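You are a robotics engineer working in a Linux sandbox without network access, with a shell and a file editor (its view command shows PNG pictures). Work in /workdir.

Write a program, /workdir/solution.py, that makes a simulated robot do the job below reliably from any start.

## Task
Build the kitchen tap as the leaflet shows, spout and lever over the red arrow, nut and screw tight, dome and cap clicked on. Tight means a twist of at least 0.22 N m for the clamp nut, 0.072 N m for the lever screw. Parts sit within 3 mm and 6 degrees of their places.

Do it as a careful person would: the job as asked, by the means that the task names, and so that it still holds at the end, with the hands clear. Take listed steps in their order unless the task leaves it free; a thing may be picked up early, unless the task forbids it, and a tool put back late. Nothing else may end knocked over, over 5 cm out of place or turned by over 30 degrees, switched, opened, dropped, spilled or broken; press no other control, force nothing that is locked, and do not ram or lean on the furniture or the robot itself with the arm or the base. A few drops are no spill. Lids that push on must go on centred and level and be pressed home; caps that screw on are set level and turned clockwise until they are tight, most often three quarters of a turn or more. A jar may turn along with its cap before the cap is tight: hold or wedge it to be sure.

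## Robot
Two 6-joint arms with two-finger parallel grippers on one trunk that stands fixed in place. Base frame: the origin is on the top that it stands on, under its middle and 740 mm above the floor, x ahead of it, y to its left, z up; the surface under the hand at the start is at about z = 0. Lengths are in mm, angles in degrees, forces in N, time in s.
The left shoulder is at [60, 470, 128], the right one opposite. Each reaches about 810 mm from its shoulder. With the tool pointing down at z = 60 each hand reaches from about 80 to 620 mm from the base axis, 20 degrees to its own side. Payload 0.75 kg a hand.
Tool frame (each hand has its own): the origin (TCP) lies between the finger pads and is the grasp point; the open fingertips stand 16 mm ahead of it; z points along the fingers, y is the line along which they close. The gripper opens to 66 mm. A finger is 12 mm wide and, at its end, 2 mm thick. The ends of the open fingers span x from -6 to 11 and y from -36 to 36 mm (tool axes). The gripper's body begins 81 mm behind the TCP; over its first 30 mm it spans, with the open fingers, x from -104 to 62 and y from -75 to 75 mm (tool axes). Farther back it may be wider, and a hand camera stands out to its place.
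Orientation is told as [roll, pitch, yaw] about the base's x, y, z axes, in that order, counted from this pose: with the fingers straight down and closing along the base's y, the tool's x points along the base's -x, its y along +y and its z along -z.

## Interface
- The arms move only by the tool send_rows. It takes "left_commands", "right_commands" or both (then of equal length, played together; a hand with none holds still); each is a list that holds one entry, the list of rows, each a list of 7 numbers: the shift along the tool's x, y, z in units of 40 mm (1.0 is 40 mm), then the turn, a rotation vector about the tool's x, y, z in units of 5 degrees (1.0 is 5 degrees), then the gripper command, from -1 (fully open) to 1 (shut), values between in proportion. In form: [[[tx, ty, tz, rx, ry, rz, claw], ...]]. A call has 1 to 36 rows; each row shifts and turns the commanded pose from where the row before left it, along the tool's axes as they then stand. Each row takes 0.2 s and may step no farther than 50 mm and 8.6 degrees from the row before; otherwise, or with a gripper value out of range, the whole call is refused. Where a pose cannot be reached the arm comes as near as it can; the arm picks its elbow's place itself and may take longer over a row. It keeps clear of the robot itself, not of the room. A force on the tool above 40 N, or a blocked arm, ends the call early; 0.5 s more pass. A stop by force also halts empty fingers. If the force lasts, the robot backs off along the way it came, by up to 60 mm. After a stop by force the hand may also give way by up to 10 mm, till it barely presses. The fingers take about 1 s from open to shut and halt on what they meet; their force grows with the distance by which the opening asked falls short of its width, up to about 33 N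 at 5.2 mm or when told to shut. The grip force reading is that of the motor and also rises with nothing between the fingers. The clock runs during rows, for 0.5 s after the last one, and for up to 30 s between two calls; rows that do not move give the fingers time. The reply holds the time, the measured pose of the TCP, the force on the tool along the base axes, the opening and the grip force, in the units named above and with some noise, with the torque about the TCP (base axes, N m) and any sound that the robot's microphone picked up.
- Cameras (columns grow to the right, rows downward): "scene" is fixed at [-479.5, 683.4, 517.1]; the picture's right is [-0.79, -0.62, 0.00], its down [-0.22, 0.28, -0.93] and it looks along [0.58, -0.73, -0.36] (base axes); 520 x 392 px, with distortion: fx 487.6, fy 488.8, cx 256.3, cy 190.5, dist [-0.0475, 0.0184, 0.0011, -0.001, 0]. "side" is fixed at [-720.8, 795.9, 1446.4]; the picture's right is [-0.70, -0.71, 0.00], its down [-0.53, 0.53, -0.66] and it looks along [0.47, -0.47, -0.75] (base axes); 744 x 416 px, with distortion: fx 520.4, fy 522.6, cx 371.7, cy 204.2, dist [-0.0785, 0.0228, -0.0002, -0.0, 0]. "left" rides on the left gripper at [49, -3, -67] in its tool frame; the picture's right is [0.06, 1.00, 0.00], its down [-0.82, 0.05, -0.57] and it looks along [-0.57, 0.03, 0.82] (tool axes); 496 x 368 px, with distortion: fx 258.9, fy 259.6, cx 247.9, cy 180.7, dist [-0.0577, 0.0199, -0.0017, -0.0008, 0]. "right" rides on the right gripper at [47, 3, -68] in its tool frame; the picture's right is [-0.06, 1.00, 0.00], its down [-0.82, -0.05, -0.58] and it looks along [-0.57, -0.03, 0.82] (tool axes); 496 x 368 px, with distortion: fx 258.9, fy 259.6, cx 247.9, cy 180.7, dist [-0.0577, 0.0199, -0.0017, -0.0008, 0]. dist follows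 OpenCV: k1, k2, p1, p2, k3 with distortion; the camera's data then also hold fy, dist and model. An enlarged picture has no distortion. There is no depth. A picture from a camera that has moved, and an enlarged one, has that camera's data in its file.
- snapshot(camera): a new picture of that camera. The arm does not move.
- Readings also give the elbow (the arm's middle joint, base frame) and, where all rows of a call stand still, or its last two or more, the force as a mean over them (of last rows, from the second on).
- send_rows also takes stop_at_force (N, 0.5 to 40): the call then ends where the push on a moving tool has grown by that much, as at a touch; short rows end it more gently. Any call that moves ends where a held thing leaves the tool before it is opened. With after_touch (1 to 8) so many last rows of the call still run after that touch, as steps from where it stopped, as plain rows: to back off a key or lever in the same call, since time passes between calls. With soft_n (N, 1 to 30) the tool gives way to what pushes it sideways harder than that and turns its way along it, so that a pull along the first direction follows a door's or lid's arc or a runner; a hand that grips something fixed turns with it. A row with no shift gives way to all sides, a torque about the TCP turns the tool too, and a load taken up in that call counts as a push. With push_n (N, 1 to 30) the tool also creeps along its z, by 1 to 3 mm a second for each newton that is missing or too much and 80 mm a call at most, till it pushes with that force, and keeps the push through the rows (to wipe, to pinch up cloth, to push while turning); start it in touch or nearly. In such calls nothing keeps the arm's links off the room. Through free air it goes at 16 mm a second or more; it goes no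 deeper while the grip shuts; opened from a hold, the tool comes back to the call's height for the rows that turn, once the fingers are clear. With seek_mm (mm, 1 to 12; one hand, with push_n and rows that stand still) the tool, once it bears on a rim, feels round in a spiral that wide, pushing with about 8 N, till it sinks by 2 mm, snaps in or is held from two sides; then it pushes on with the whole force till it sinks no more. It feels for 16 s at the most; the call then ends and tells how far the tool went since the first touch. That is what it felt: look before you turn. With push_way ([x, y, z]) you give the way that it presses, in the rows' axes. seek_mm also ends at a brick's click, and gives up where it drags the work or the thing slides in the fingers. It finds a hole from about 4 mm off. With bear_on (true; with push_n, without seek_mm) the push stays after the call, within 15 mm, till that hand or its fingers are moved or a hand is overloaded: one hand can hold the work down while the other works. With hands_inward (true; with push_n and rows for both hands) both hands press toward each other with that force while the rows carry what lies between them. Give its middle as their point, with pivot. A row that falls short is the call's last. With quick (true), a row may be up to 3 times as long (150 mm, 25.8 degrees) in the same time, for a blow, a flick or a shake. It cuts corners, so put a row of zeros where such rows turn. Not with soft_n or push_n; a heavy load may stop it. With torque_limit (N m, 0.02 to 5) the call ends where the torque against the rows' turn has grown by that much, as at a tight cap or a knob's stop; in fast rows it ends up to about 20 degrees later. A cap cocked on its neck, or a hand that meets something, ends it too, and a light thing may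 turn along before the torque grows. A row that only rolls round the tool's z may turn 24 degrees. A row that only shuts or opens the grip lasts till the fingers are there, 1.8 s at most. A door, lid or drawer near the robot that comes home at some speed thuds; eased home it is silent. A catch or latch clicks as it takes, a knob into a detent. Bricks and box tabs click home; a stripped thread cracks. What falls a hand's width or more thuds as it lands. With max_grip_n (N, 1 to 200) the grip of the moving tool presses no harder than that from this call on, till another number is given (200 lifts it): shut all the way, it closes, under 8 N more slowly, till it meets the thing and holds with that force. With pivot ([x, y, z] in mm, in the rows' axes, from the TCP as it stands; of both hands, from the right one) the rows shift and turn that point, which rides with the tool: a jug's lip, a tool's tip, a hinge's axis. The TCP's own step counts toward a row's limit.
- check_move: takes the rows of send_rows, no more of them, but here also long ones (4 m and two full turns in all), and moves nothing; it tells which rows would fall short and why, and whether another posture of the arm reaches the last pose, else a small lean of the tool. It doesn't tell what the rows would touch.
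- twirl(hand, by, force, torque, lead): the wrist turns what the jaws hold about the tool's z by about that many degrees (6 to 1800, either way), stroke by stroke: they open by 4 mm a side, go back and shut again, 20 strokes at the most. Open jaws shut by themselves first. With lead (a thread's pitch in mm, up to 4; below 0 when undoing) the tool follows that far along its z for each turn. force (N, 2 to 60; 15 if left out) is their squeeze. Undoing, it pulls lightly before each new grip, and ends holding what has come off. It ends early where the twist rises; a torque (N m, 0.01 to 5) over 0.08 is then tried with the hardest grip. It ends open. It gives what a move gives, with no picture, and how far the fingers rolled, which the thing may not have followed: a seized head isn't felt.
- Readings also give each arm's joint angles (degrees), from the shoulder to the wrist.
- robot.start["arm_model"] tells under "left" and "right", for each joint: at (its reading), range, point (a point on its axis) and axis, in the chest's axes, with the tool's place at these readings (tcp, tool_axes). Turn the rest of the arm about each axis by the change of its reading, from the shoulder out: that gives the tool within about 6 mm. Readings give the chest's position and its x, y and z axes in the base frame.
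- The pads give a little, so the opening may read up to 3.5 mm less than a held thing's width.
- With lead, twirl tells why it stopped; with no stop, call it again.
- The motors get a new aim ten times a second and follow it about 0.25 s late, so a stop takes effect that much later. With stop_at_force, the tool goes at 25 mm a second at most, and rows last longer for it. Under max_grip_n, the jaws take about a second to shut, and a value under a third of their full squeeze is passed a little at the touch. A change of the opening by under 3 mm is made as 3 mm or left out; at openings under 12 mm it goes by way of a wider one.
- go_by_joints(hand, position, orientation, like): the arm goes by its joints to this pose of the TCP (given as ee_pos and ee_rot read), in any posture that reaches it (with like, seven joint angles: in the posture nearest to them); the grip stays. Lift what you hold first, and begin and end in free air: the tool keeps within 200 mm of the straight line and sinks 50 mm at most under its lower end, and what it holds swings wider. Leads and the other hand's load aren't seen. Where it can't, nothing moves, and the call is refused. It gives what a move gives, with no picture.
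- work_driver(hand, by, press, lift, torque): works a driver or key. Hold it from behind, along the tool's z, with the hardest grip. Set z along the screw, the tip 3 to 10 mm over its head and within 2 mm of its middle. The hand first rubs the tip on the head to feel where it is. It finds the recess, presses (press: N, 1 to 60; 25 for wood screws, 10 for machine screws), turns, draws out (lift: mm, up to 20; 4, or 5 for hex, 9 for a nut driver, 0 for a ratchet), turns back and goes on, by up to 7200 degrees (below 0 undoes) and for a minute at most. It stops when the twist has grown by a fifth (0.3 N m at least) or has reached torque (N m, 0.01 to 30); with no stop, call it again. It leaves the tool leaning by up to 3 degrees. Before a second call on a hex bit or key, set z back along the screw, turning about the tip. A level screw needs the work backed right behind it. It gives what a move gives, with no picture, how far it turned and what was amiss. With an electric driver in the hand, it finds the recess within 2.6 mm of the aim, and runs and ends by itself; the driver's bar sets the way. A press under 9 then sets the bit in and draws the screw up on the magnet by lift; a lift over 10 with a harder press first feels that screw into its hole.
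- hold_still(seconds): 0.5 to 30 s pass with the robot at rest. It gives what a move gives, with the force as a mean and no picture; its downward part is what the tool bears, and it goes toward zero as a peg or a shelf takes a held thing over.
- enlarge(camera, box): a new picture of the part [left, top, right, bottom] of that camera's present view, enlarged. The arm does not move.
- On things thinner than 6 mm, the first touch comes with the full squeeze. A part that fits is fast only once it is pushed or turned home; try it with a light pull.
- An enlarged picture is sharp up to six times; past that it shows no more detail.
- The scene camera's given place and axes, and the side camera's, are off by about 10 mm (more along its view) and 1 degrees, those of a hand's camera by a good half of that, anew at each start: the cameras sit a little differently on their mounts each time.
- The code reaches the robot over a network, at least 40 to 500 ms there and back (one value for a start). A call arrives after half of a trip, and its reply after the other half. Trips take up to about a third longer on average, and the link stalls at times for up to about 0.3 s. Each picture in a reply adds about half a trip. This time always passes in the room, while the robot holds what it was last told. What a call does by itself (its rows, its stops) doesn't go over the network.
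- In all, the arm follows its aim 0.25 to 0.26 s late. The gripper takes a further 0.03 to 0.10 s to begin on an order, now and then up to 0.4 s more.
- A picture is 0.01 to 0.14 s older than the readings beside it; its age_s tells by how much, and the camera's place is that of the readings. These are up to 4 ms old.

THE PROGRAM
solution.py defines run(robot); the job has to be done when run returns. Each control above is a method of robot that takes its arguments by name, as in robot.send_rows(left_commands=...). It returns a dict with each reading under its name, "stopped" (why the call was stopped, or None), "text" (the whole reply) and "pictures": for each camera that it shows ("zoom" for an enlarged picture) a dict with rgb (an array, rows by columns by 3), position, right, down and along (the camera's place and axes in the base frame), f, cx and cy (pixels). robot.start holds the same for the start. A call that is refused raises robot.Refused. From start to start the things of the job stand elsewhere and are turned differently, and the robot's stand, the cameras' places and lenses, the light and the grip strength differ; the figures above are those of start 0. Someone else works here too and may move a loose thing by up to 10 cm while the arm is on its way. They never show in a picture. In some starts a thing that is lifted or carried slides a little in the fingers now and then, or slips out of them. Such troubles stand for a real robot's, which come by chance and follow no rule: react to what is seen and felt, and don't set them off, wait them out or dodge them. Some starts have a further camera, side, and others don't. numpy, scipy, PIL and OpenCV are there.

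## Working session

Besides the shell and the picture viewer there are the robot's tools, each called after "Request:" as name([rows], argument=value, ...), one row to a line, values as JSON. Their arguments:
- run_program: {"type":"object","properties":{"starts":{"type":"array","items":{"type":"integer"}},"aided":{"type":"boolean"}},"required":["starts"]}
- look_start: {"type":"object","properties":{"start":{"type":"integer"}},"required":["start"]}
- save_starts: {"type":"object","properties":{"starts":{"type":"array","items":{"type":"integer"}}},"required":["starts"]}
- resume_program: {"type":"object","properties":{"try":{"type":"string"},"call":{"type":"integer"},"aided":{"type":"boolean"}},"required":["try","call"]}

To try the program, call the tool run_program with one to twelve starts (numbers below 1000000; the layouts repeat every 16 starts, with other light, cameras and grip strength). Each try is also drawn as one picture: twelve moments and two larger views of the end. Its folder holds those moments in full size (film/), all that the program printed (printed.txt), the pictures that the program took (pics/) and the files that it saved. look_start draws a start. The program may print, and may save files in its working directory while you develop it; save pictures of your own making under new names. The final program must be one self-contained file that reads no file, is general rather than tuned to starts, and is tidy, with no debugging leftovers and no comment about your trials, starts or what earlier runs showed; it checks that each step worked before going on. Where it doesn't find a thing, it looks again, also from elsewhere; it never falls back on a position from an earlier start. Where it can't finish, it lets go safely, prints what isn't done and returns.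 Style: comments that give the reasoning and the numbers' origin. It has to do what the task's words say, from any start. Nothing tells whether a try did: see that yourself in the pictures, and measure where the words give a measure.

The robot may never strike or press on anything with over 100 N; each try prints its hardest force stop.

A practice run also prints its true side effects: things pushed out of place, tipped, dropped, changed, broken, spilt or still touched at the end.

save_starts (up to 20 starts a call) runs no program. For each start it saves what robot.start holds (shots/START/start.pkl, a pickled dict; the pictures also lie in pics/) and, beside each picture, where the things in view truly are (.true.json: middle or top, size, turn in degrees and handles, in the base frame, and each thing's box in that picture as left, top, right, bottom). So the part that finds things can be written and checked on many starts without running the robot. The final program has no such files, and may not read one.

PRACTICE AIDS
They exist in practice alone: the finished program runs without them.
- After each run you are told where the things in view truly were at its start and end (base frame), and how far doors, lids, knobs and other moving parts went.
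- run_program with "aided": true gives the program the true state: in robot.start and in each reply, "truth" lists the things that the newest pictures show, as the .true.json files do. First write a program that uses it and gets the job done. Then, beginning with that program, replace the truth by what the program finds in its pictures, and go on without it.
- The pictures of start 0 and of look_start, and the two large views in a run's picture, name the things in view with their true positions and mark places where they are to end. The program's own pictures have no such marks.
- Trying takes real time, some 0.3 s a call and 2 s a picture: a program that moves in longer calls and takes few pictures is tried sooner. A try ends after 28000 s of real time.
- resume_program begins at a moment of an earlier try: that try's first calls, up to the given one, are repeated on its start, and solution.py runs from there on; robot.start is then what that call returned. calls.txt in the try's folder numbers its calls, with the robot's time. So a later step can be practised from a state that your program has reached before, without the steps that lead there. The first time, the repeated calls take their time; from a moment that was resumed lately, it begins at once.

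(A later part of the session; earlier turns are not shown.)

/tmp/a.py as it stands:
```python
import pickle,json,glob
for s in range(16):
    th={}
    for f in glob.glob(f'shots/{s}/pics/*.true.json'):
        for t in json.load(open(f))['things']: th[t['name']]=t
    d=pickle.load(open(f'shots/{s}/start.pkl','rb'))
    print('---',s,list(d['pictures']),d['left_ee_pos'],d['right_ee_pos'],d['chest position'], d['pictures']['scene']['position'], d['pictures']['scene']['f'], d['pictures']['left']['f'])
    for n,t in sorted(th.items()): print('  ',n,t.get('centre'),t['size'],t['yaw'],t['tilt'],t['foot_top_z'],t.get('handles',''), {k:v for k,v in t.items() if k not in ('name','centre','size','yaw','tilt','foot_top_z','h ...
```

View /workdir/v/all_scene.png

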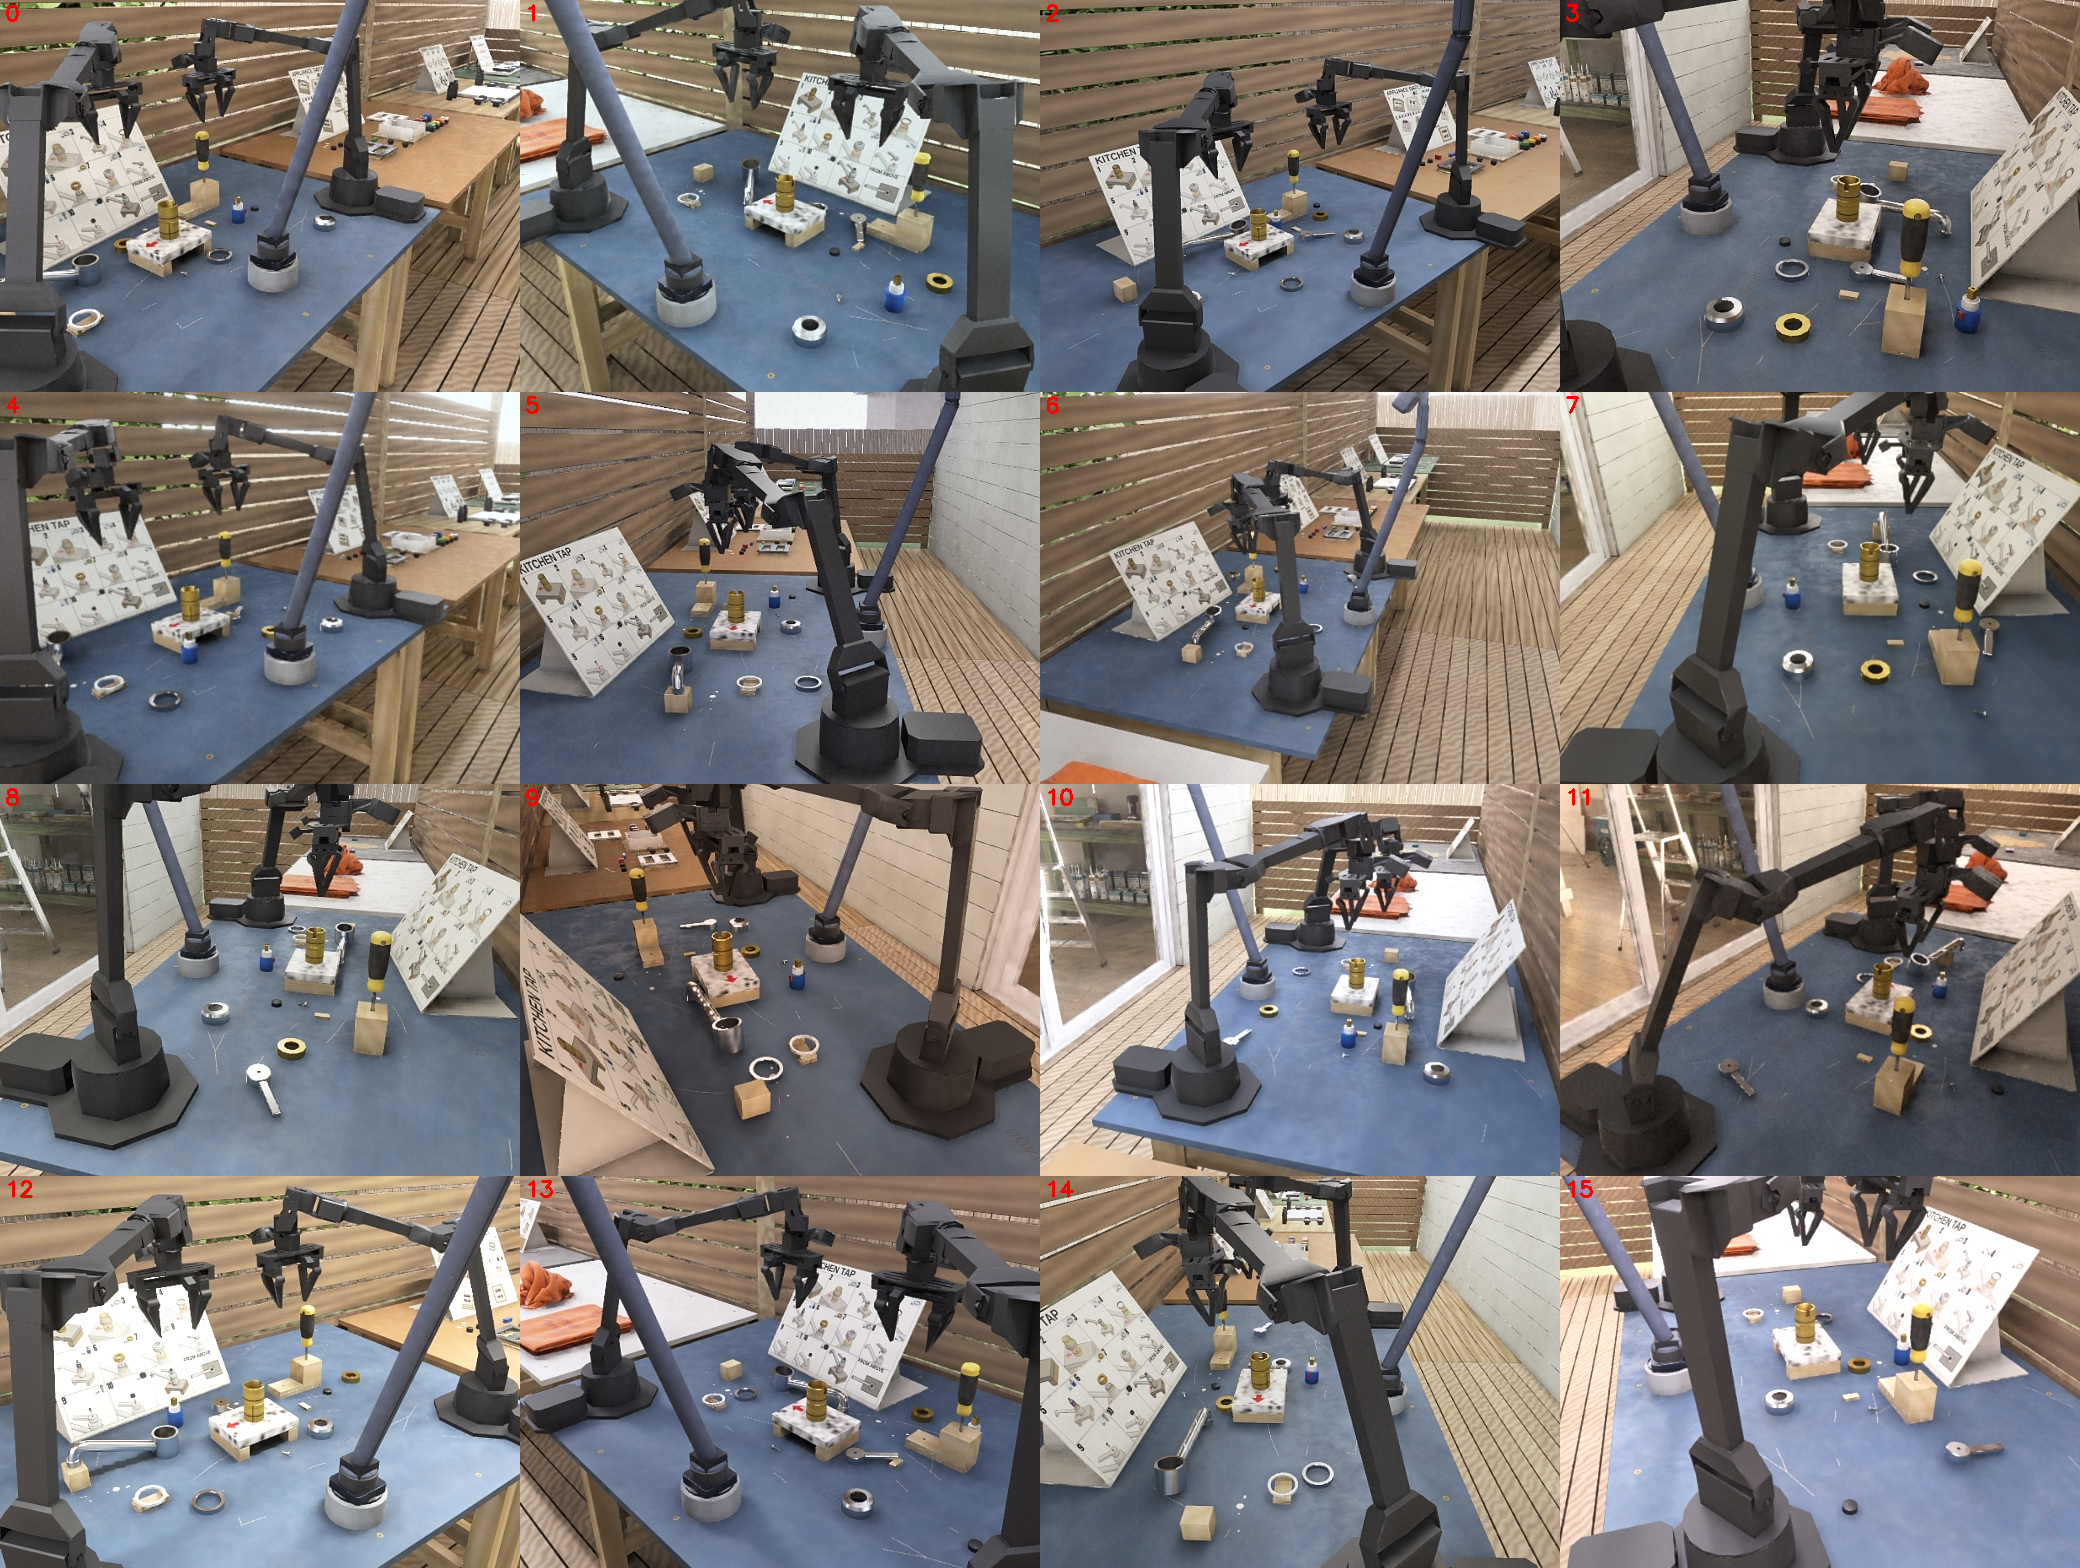

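View /workdir/v/all_side.png

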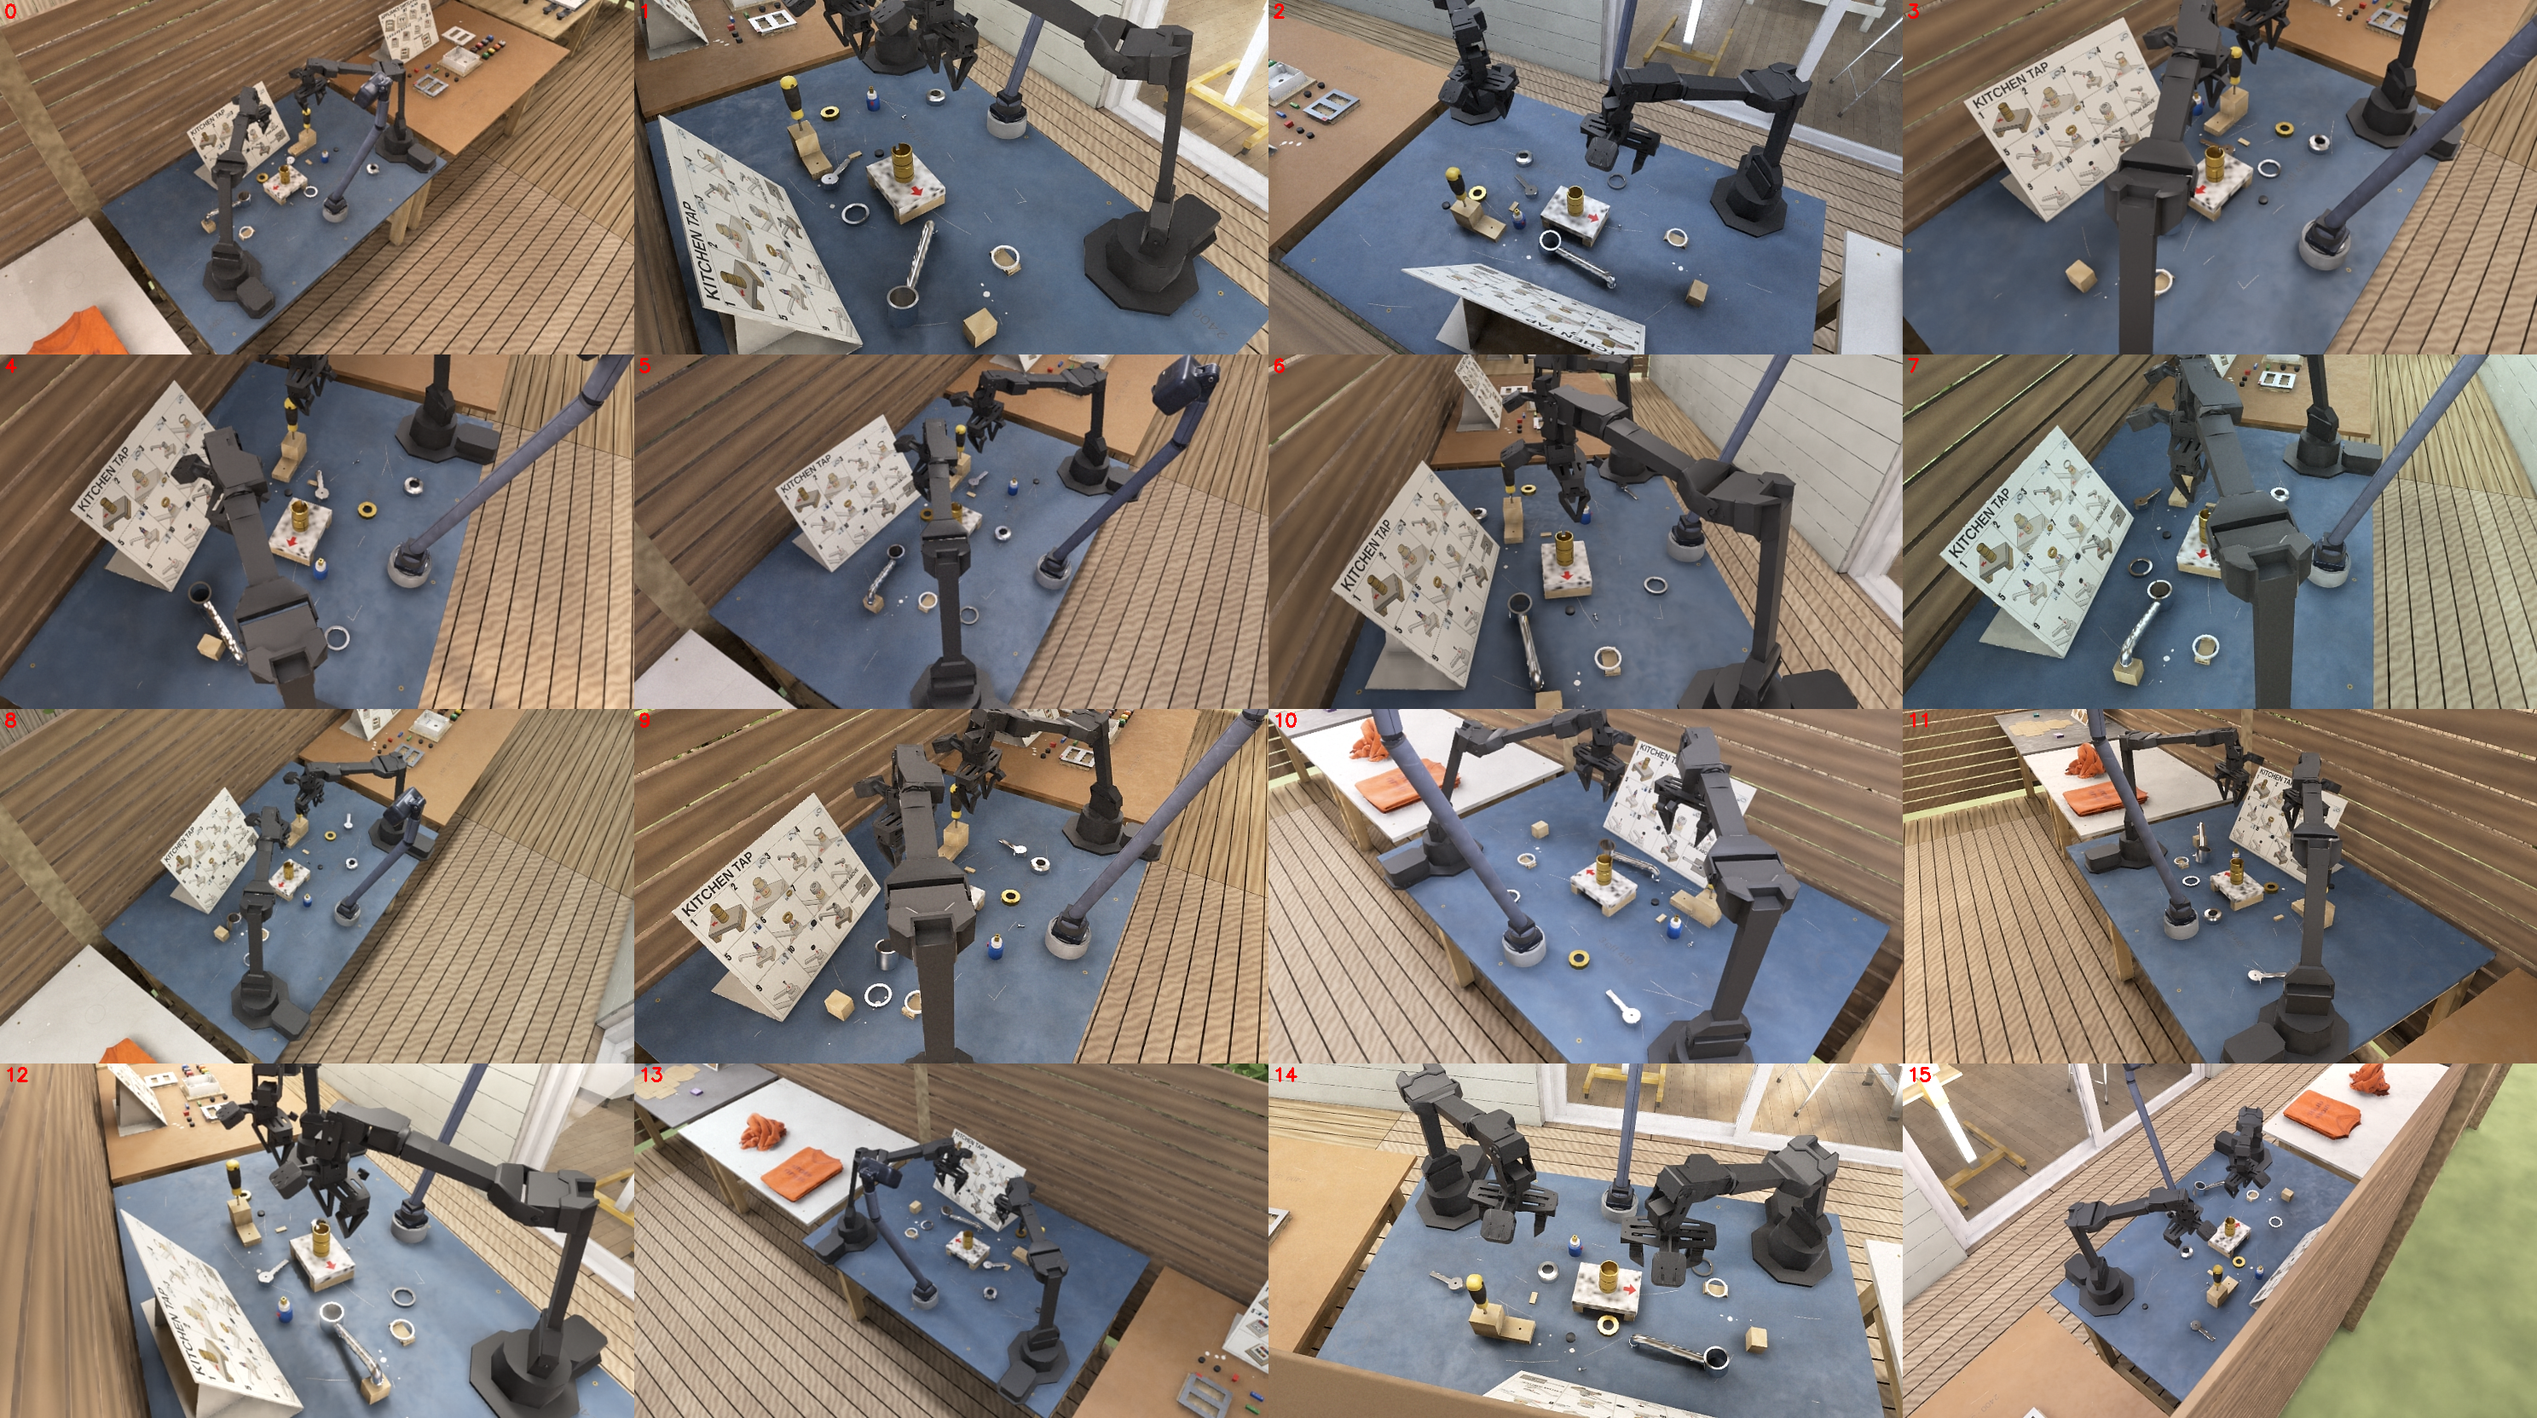

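View /workdir/v/all_left.png

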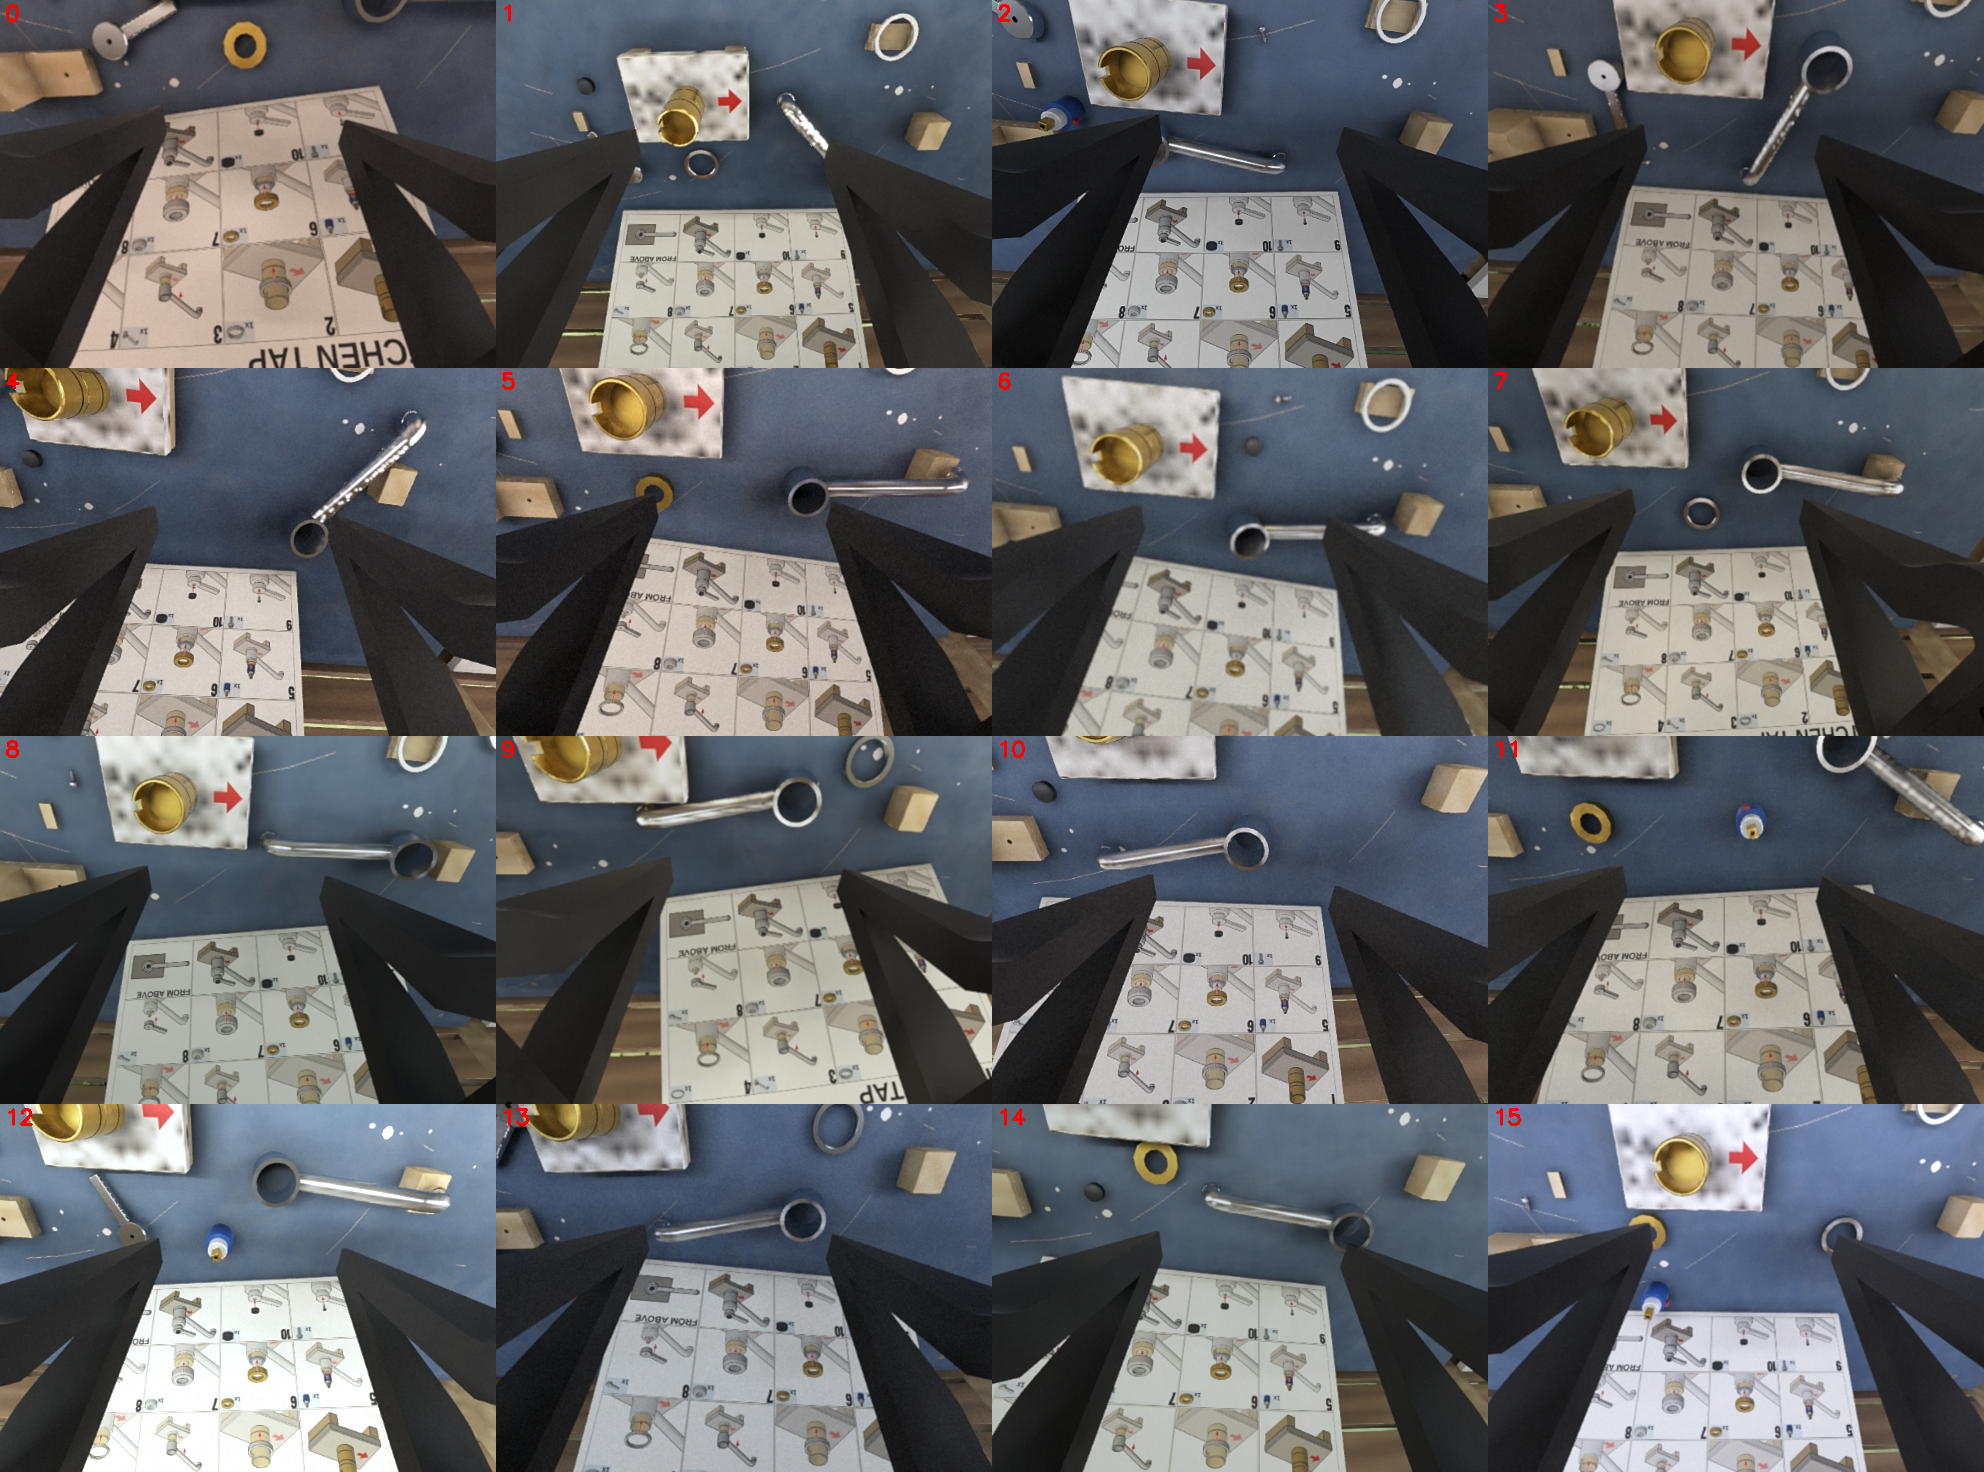

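```bash
cd /workdir && cat > solution.py <<'E'
import numpy as np, pickle
def run(robot):
    print([a for a in dir(robot) if not a.startswith('_')])
    # leaflet by the left camera
    for j,(t,b) in enumerate([(195,265),(255,325),(305,368)]):
        for i in range(4):
            l=130+i*62-j*5
            r=robot.enlarge(camera='left',box=[l-10,t,l+80,b])
    print(r['text']); print({k:(v if k!='rgb' else v.shape) for k,v in r['pictures']['zoom'].items()})
    print(r.keys())
    r=robot.enlarge(camera='left',box=[110,0,290,120])
    r=robot.snapshot(camera='left')
    print(r['text'])
    r=robot.send_rows(left_commands=[[[0,0,0,0,0,0,-1]]])
    print(r['text'], r['pictures'].keys())
    print(r.get('truth'))
E
```

```text
(no output)
```

Request:
run_program(starts=[15], aided=true)

```text
start 15: the program ran to its end; ended at 3 s after 15 calls; force stops 0; side effects: none; picture: runs/002_start15/film.png
truly, at the start (base frame, mm): base ring middle [379.0, 204.0, 5.0], turned 154.0 degrees; tap spout middle [63.0, 210.0, 28.0], turned -124.0 degrees; slip ring middle [215.0, 270.0, 15.0], turned -90.0 degrees; tap cartridge middle [476.0, -57.0, 33.0], turned 79.0 degrees; tap lever middle [452.0, -377.0, 7.0], turned 178.0 degrees; clamp nut middle [377.0, -58.0, 7.0], turned -143.0 degrees; dome cover middle [184.0, -150.0, 12.0], turned -42.0 degrees; lever screw middle [345.0, -210.0, 3.0], turned -63.0 degrees; lever cap middle [218.0, -428.0, 5.0], turned -45.0 degrees; cross screwdriver middle [409.0, -235.0, 106.0], turned 92.0 degrees; leaflet middle [611.0, 25.0, 133.0], turned -90.0 degrees
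truly, at the end (base frame, mm): base ring middle [379.0, 204.0, 5.0], turned 154.0 degrees; tap spout middle [63.0, 210.0, 28.0], turned -124.0 degrees; slip ring middle [215.0, 270.0, 15.0], turned -90.0 degrees; tap cartridge middle [476.0, -57.0, 33.0], turned 79.0 degrees; tap lever middle [452.0, -377.0, 7.0], turned 178.0 degrees; clamp nut middle [377.0, -58.0, 7.0], turned -143.0 degrees; dome cover middle [184.0, -150.0, 12.0], turned -42.0 degrees; lever screw middle [345.0, -210.0, 3.0], turned -63.0 degrees; lever cap middle [218.0, -428.0, 5.0], turned -45.0 degrees; cross screwdriver middle [409.0, -235.0, 106.0], turned 92.0 degrees; leaflet middle [611.0, 25.0, 133.0], turned -90.0 degrees
y': -654.0, 'age_s': 0.075, 'rgb': (369, 496, 3)}
dict_keys(['stopped', 'text', '5.22 times; it has an f, cx and cy of its own', 'truth', 'pictures'])
taken
clock: 2.5
left_ee_pos: [286.7, 48.1, 266.9]
left_ee_rot: [0.7, 0.4, 0.0]
left_force: [1.0, 0.7, 0.1]
left_mean force: [-0.51, 0.16, 0.4]
left_moment: [0.07, 0.03, 0.0]
left_width: 66.0
left_grasp_force: 0.1
left_joint angles: [61.7, 30.2, 0.0, 38.6, 0.1, 112.1, 61.7]
left_elbow: [156.1, 292.0, 358.0]
right_ee_pos: [310.0, -281.6, 329.1]
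right_ee_rot: [-0.4, 0.4, 0.1]
right_force: [-1.4, -2.8, -2.9]
right_mean force: [-1.95, -1.34, -2.74]
right_moment: [0.16, -0.11, 0.05]
right_width: 66.0
right_grasp_force: 0.1
right_joint angles: [37.1, -5.4, 0.0, 76.7, -0.1, 109.3, 36.9]
right_elbow: [85.0, -451.0, 432.0]
left joints allow a turn about the tool's z of: [230.0, -110.0]
chest position: [-0.0, -0.1, 128.1]
chest axes: [[1.0, 0.0, 0.0], [0.0, 1.0, 0.0], [0.0, 0.0, 1.0]] dict_keys([])
[{'name': 'base ring', 'centre': [379.0, 204.0, 5.0], 'size': [54.0, 54.0, 10.0], 'yaw': 154.0, 'tilt': 0, 'foot_top_z': [0.0, 10.0]}, {'name': 'tap spout', 'centre': [63.0, 210.0, 28.0], 'size': [216.0, 50.0, 85.0], 'yaw': -124.0, 'tilt': 14, 'foot_top_z': [-39.0, 95.0]}, {'name': 'slip ring', 'centre': [215.0, 270.0, 15.0], 'size': [50.0, 50.0, 5.0], 'yaw': -90.0, 'tilt': 0, 'foot_top_z': [12.0, 17.0]}, {'name': 'tap cartridge', 'centre': [476.0, -57.0, 33.0], 'size': [38.0, 35.0, 66.0], 'yaw': 79.0, 'tilt': 0, 'foot_top_z': [0.0, 66.0]}, {'name': 'tap lever', 'centre': [452.0, -377.0, 7.0], 'size': [103.0, 37.0, 18.0], 'yaw': 178.0, 'tilt': 6, 'foot_top_z': [-7.0, 22.0]}, {'name': 'clamp nut', 'centre': [377.0, -58.0, 7.0], 'size': [47.0, 47.0, 14.0], 'yaw': -143.0, 'tilt': 0, 'foot_top_z': [0.0, 14.0]}, {'name': 'dome cover', 'centre': [184.0, -150.0, 12.0], 'size': [54.0, 54.0, 25.0], 'yaw': -42.0, 'tilt': 0, 'foot_top_z': [0.0, 25.0]}, {'name': 'lever screw', 'centre': [345.0, -210.0, 3.0], 'size': [9.0, 9.0, 18.0], 'yaw': -63.0, 'tilt': 80, 'foot_top_z': [-4.0, 11.0]}, {'name': 'lever cap', 'centre': [218.0, -428.0, 5.0], 'size': [22.0, 22.0, 10.0], 'yaw': -45.0, 'tilt': 0, 'foot_top_z': [0.0, 11.0]}, {'name': 'cross screwdriver', 'centre': [409.0, -235.0, 106.0], 'size': [204.0, 34.0, 31.0], 'yaw': 92.0, 'tilt': 88, 'foot_top_z':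 [4.0, 209.0], 'handles': [[409.0, -237.0, 163.0]]}, {'name': 'leaflet', 'centre': [611.0, 25.0, 133.0], 'size': [420.0, 193.0, 265.0], 'yaw': -90.0, 'tilt': 0, 'foot_top_z': [0.0, 265.0]}]
```

```bash
cd /workdir && ls runs runs/002_start15 runs/002_start15/pics; head -c 1500 runs/002_start15/printed.txt; cat runs/002_start15/calls.txt | head -20
cat > mont.py <<'E'
import sys,cv2,numpy as np
def mont(files,out,cols=4,scale=1.0,rot=False,label=True):
    ims=[]
    for f in files:
        im=cv2.imread(f) if isinstance(f,str) else f
        if rot: im=im[::-1,::-1].copy()
        if scale!=1: im=cv2.resize(im,None,fx=scale,fy=scale,interpolation=cv2.INTER_AREA if scale<1 else cv2.INTER_CUBIC)
        if label and isinstance(f,str): cv2.putText(im,f.split('/')[-1][:-4],(3,14),0,0.45,(0,0,255),1)
        ims.append(im)
    h=max(i.shape[0] for i in ims); w=max(i.shape[1] for i in ims)
    cols=min(cols,len(ims))
    rows=(len(ims)+cols-1)//cols
    o=np.zeros((rows*h,cols*w,3),np.uint8)
    for k,i in enumerate(ims): o[k//cols*h:k//cols*h+i.shape[0],k%cols*w:k%cols*w+i.shape[1]]=i
    cv2.imwrite(out,o)
if __name__=='__main__':
    a=sys.argv[1:]
    mont(a[3:],a[0],int(a[1]),abs(float(a[2])),float(a[2])<0)
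E
python3 mont.py v/m.png 4 -1 $(ls runs/002_start15/pics/*zoom*.png | head -12 | tac)
```

```text
runs:
002_start15

runs/002_start15:
calls.txt
film
film.png
pics
printed.txt
solution.py

runs/002_start15/pics:
000_left.json
000_left.png
000_right.json
000_right.png
000_scene.json
000_scene.png
000_side.json
000_side.png
001_zoom.json
001_zoom.png
002_zoom.json
002_zoom.png
003_zoom.json
003_zoom.png
004_zoom.json
004_zoom.png
005_zoom.json
005_zoom.png
006_zoom.json
006_zoom.png
007_zoom.json
007_zoom.png
008_zoom.json
008_zoom.png
009_zoom.json
009_zoom.png
010_zoom.json
010_zoom.png
011_zoom.json
011_zoom.png
012_zoom.json
012_zoom.png
013_zoom.json
013_zoom.png
014_left.json
014_left.png
['Refused', 'start']
5.22 times; it has an f, cx and cy of its own
{'position': array([240.5,  44. , 335.2]), 'right': array([-0.0575,  0.9983,  0.0121]), 'down': array([0.821 , 0.0404, 0.5695]), 'along': array([ 0.568 ,  0.0427, -0.822 ]), 'f': 1352.7, 'cx': -255.7, 'cy': -654.0, 'age_s': 0.075, 'rgb': (369, 496, 3)}
dict_keys(['stopped', 'text', '5.22 times; it has an f, cx and cy of its own', 'truth', 'pictures'])
taken
clock: 2.5
left_ee_pos: [286.7, 48.1, 266.9]
left_ee_rot: [0.7, 0.4, 0.0]
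left_force: [1.0, 0.7, 0.1]
left_mean force: [-0.51, 0.16, 0.4]
left_moment: [0.07, 0.03, 0.0]
left_width: 66.0
left_grasp_force: 0.1
left_joint angles: [61.7, 30.2, 0.0, 38.6, 0.1, 112.1, 61.7]
left_elbow: [156.1, 292.0, 358.0]
right_ee_pos: [310.0, -281.6, 329.1]
right_ee_rot: [-0.4, 0.4, 0.1]
right_force: [-1.4, -2.8, -2.9]
right_mean force: [-1.95, -1.34, -2.74]
right_moment: [0.16, -0.11, 0.05]
right_width: 66.0
right_grasp_force: 0.1
right_joint angles: [37.1, -5.4, 0.0, 76.7, -0.1, 109.3, 36.9]
right_elbow: [85.0, -451.0, 432.0]
left joints allow a turn about the tool's z of: [230.0, -110.0]
chest position: [-0.0, -0.1, 128.1]
chest axes: [[1.0, 0.0, 0.0], [0.0, 1.0, 0.0], [0.0, 0.0, 1.0]] dict_keys([])
[{'name': 'base ring', 'centre': [379.0, 204.0, 5.0], 'size': [54.0, 54.0, 10.0], 'yaw': 154.0, 'tilt': 0, 'foot_top_z': [0.0, 10.0]}, {'name': 'tap spout', 'centre': [63.0, 210.0, 28.0], 'size': [216.0, 50.0, 85.0], 'yaw': -124.0, 'tilt': 14, 'foot_top_z': [-39.0, 95.0]}, {'nam1 0.1 s enlarge
2 0.2 s enlarge
3 0.3 s enlarge
4 0.5 s enlarge
5 0.6 s enlarge
6 0.7 s enlarge
7 0.8 s enlarge
8 1.0 s enlarge
9 1.1 s enlarge
10 1.2 s enlarge
11 1.3 s enlarge
12 1.4 s enlarge
13 1.6 s enlarge
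14 1.7 s snapshot
15 2.5 s send_rows
```

View /workdir/v/m.png

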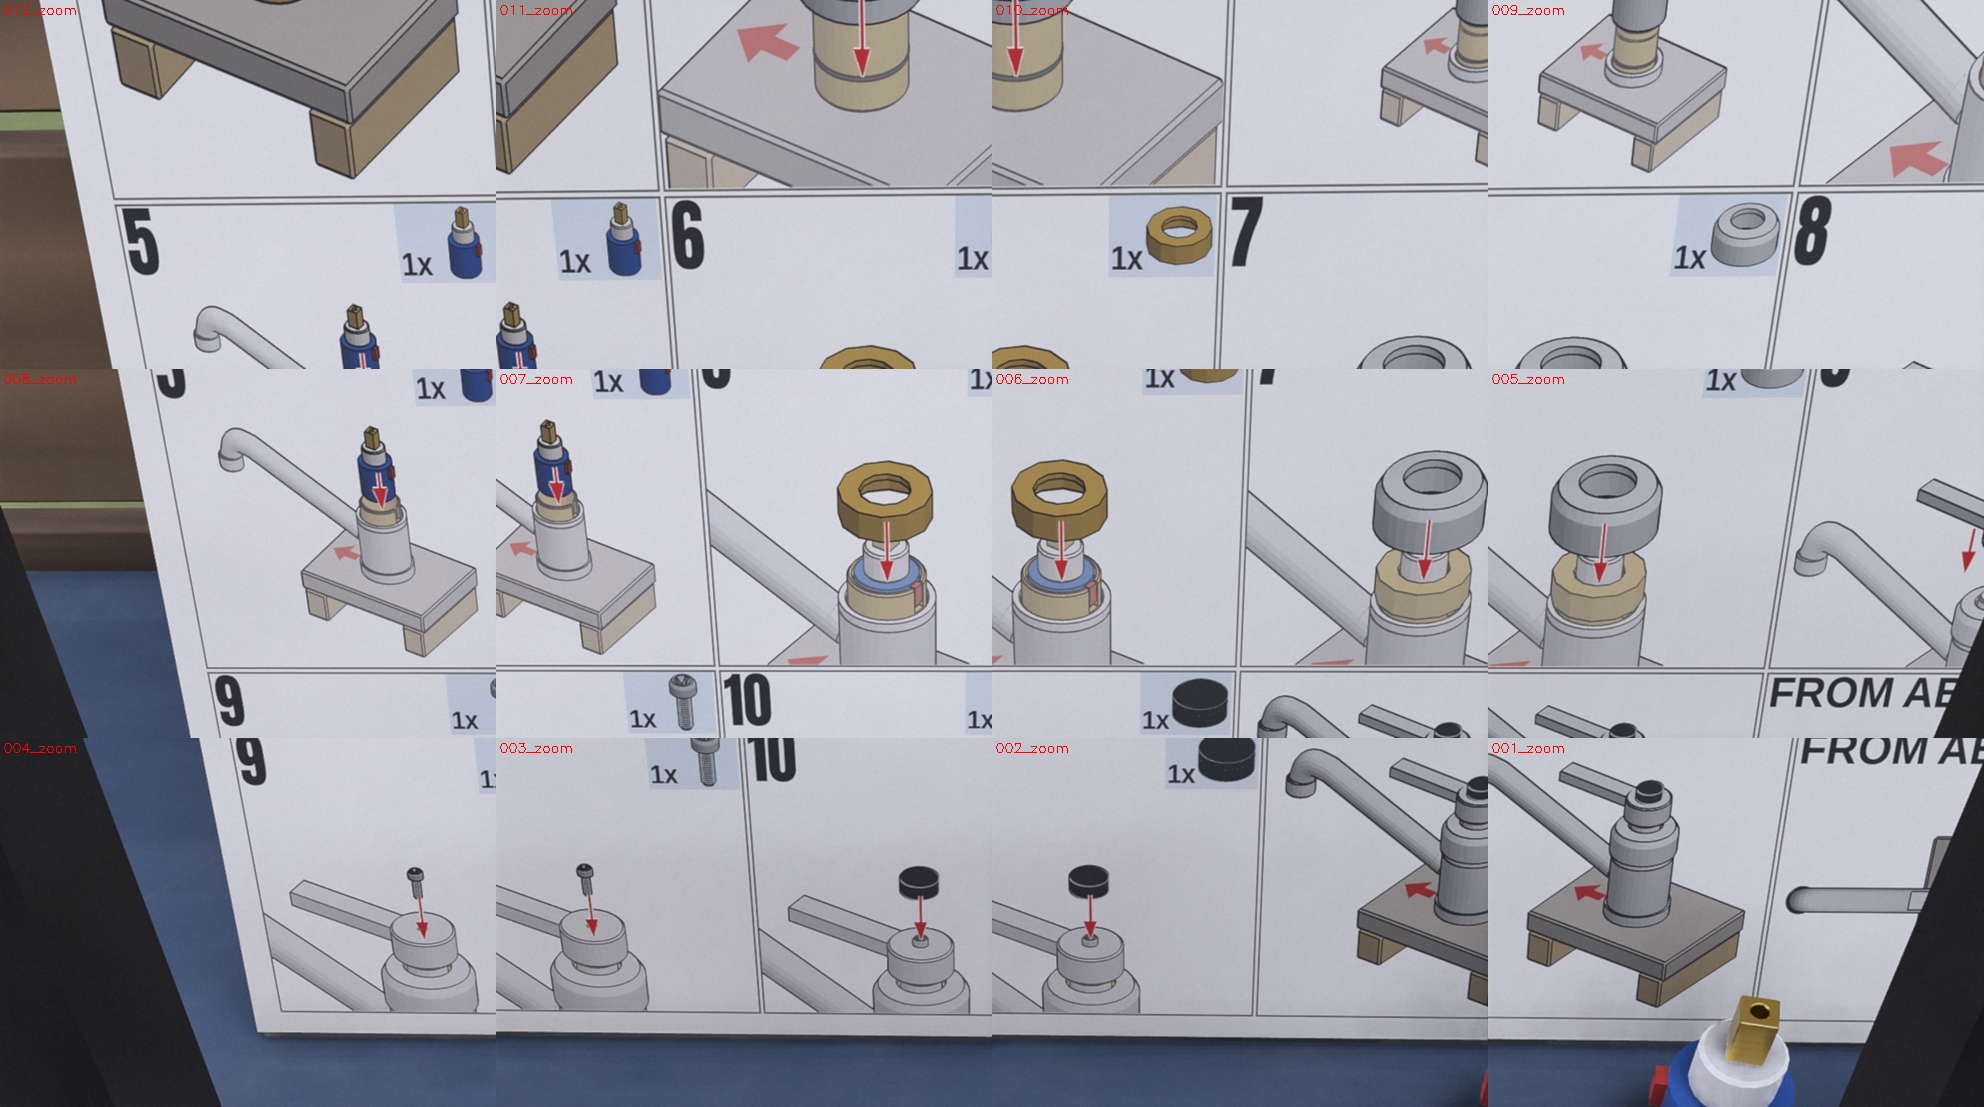

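```bash
mkdir -p /workdir/dev && cd /workdir
cat > dev/base0.py <<'E'
import numpy as np, pickle, time, cv2
from scipy.spatial.transform import Rotation as Rot
R0=np.diag([-1.,1.,-1.])
def rpy(r): return Rot.from_euler('xyz',r,degrees=True).as_matrix()@R0
def Rz(a): return Rot.from_euler('z',a,degrees=True).as_matrix()
def Ry(a): return Rot.from_euler('y',a,degrees=True).as_matrix()
def Rx(a): return Rot.from_euler('x',a,degrees=True).as_matrix()
def ori(yaw,pitch=0): return Rz(yaw)@Ry(pitch)@R0
class Log:
    def __init__(s,robot):
        s.r=robot; s.start=robot.start; s.Refused=robot.Refused; s.L=[]; s.n=0
        s.add('start',{},robot.start)
    def add(s,name,kw,r):
        q={k:v for k,v in r.items() if k!='pictures'}
        q['pictures']={c:{k:v for k,v in p.items() if k!='rgb'} for c,p in r.get('pictures',{}).items()}
        if q['pictures']:
            q['pic']=s.n; s.n+=1
        s.L.append((name,kw,q))
    def note(s,*a): s.L.append(('note',a,{}))
    def __getattr__(s,name):
        def f(**kw):
            r=getattr(s.r,name)(**kw); s.add(name,kw,r); return r
        return f
    def save(s): pickle.dump(s.L,open('log.pkl','wb'))
class Arm:
    def __init__(s,robot,side):
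        s.robot=robot; s.side=side; s.read(robot.start); s.cp=s.p.copy(); s.cR=s.R.copy(); s.claw=-1
    def read(s,r):
        s.r=r; s.p=np.array(r[s.side+'_ee_pos']); s.R=rpy(r[s.side+'_ee_rot']); s.q=r[s.side+'_joint angles']; s.F=np.array(r[s.side+'_force']); s.w=r[s.side+'_width']
    def rows(s,p,R,step=40,ang=8):
        rv=Rot.from_matrix(s.cR.T@R).as_rotvec(); d=np.array(p)-s.cp
        n=max(1,int(np.ceil(max(np.linalg.norm(d)/step,np.degrees(np.linalg.norm(rv))/ang))))
        out=[]; dR=Rot.from_rotvec(rv/n).as_matrix(); Rc=s.cR
        for i in range(n):
            out.append([*(Rc.T@d/n/40),*(np.degrees(rv)/n/5),s.claw]); Rc=Rc@dR
        s.cp=np.array(p,float); s.cR=R.copy()
        return [[float(x) for x in r] for r in out]
    def send(s,rows,**kw):
        for i in range(0,len(rows),36):
            r=s.robot.send_rows(**{s.side+'_commands':[rows[i:i+36]]},**kw); s.read(r)
            if r['stopped']: print('STOP',r['stopped']); break
        return r
    def go(s,p,R=None,step=40,ang=8,still=0,**kw):
        R=s.cR if R is None else R
        return s.send(s.rows(p,R,step,ang)+[[0]*6+[s.claw]]*still,**kw)
    def err(s): return np.round(s.p-s.cp,1), np.round(Rot.from_matrix(s.R@s.cR.T).as_rotvec(degrees=True),1)
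    def show(s,t=''): print(t,s.side,'p',s.p,'err',*s.err(),'F',s.F,'w',s.w,'q',s.q)
def proj(pic,P):
    d=np.array(P)-pic['position']; x=d@pic['right']/(d@pic['along']); y=d@pic['down']/(d@pic['along'])
    return np.array([pic['cx']+pic['f']*x,pic['cy']+pic['f']*y])
def truth(r): return {t['name']:t for t in r.get('truth',[])}
def run(robot):
    robot=Log(robot)
    np.set_printoptions(precision=2,suppress=True,linewidth=200)
    try: main(robot)
    finally: robot.save()
E
cat > dev/e1.py <<'E'
def main(robot):
    T=truth(robot.start)
    L=Arm(robot,'left'); R=Arm(robot,'right')
    R.go([200,-350,300],ori(0)); R.show()
    for i in range(3): R.go(R.cp); R.show('zero')
    for i in range(8): R.go(R.cp+[1,0,0]); R.show('+x')
    for i in range(8): R.go(R.cp+[-1,0,0]); R.show('-x')
    for i in range(8): R.go(R.cp+[0,0,1]); R.show('+z')
    for i in range(8): R.go(R.cp+[0,0,-1]); R.show('-z')
    def view(A,P,yaw,pitch,dist,size):
        Rt=ori(yaw,pitch)
        c=np.array([48,0,-67.5]); a=np.array([-0.57,0,0.82])
        p=np.array(P)-Rt@(c+a*dist)
        A.go([*A.cp[:2],max(A.cp[2],240)]); A.go([*p[:2],max(p[2],240)],Rt); A.go(p,Rt,still=1); A.show('view')
        pic=robot.snapshot(camera=A.side)['pictures'][A.side]
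        u=proj(pic,P); h=size/dist*259/2+18
        robot.enlarge(camera=A.side,box=[int(u[0]-h*1.3),int(u[1]-h),int(u[0]+h*1.3),int(u[1]+h)])
    for n,sz in [('base ring',54),('slip ring',60)]:
        view(L,T[n]['centre'],-45,35,170,sz); view(L,T[n]['centre'],-45,-15,170,sz)
    view(L,T['tap spout']['centre'],-45,35,300,170)
    view(L,[290,15,110],-60,35,170,50);view(L,[290,15,90],-60,0,200,90); view(L,[290,15,90],-60,-35,200,90)
    L.go([*L.cp[:2],260]); L.go([200,350,300],ori(-40))
    for n,sz in [('dome cover',54),('lever cap',22),('clamp nut',47),('tap lever',80)]:
        view(R,T[n]['centre'],45,35,170,sz); view(R,T[n]['centre'],10,-15,170,sz)
    view(R,T['lever screw']['centre'],0,0,170,20)
    view(R,T['tap cartridge']['centre'],60,0,330,70)
    view(R,[409,-235,130],0,-35,260,170)
    view(R,[409,-235,209],0,35,170,40)
    view(R,[290,15,100],90,-20,180,70)
E
cat dev/base0.py dev/e1.py > solution.py
```

```text
(no output)
```

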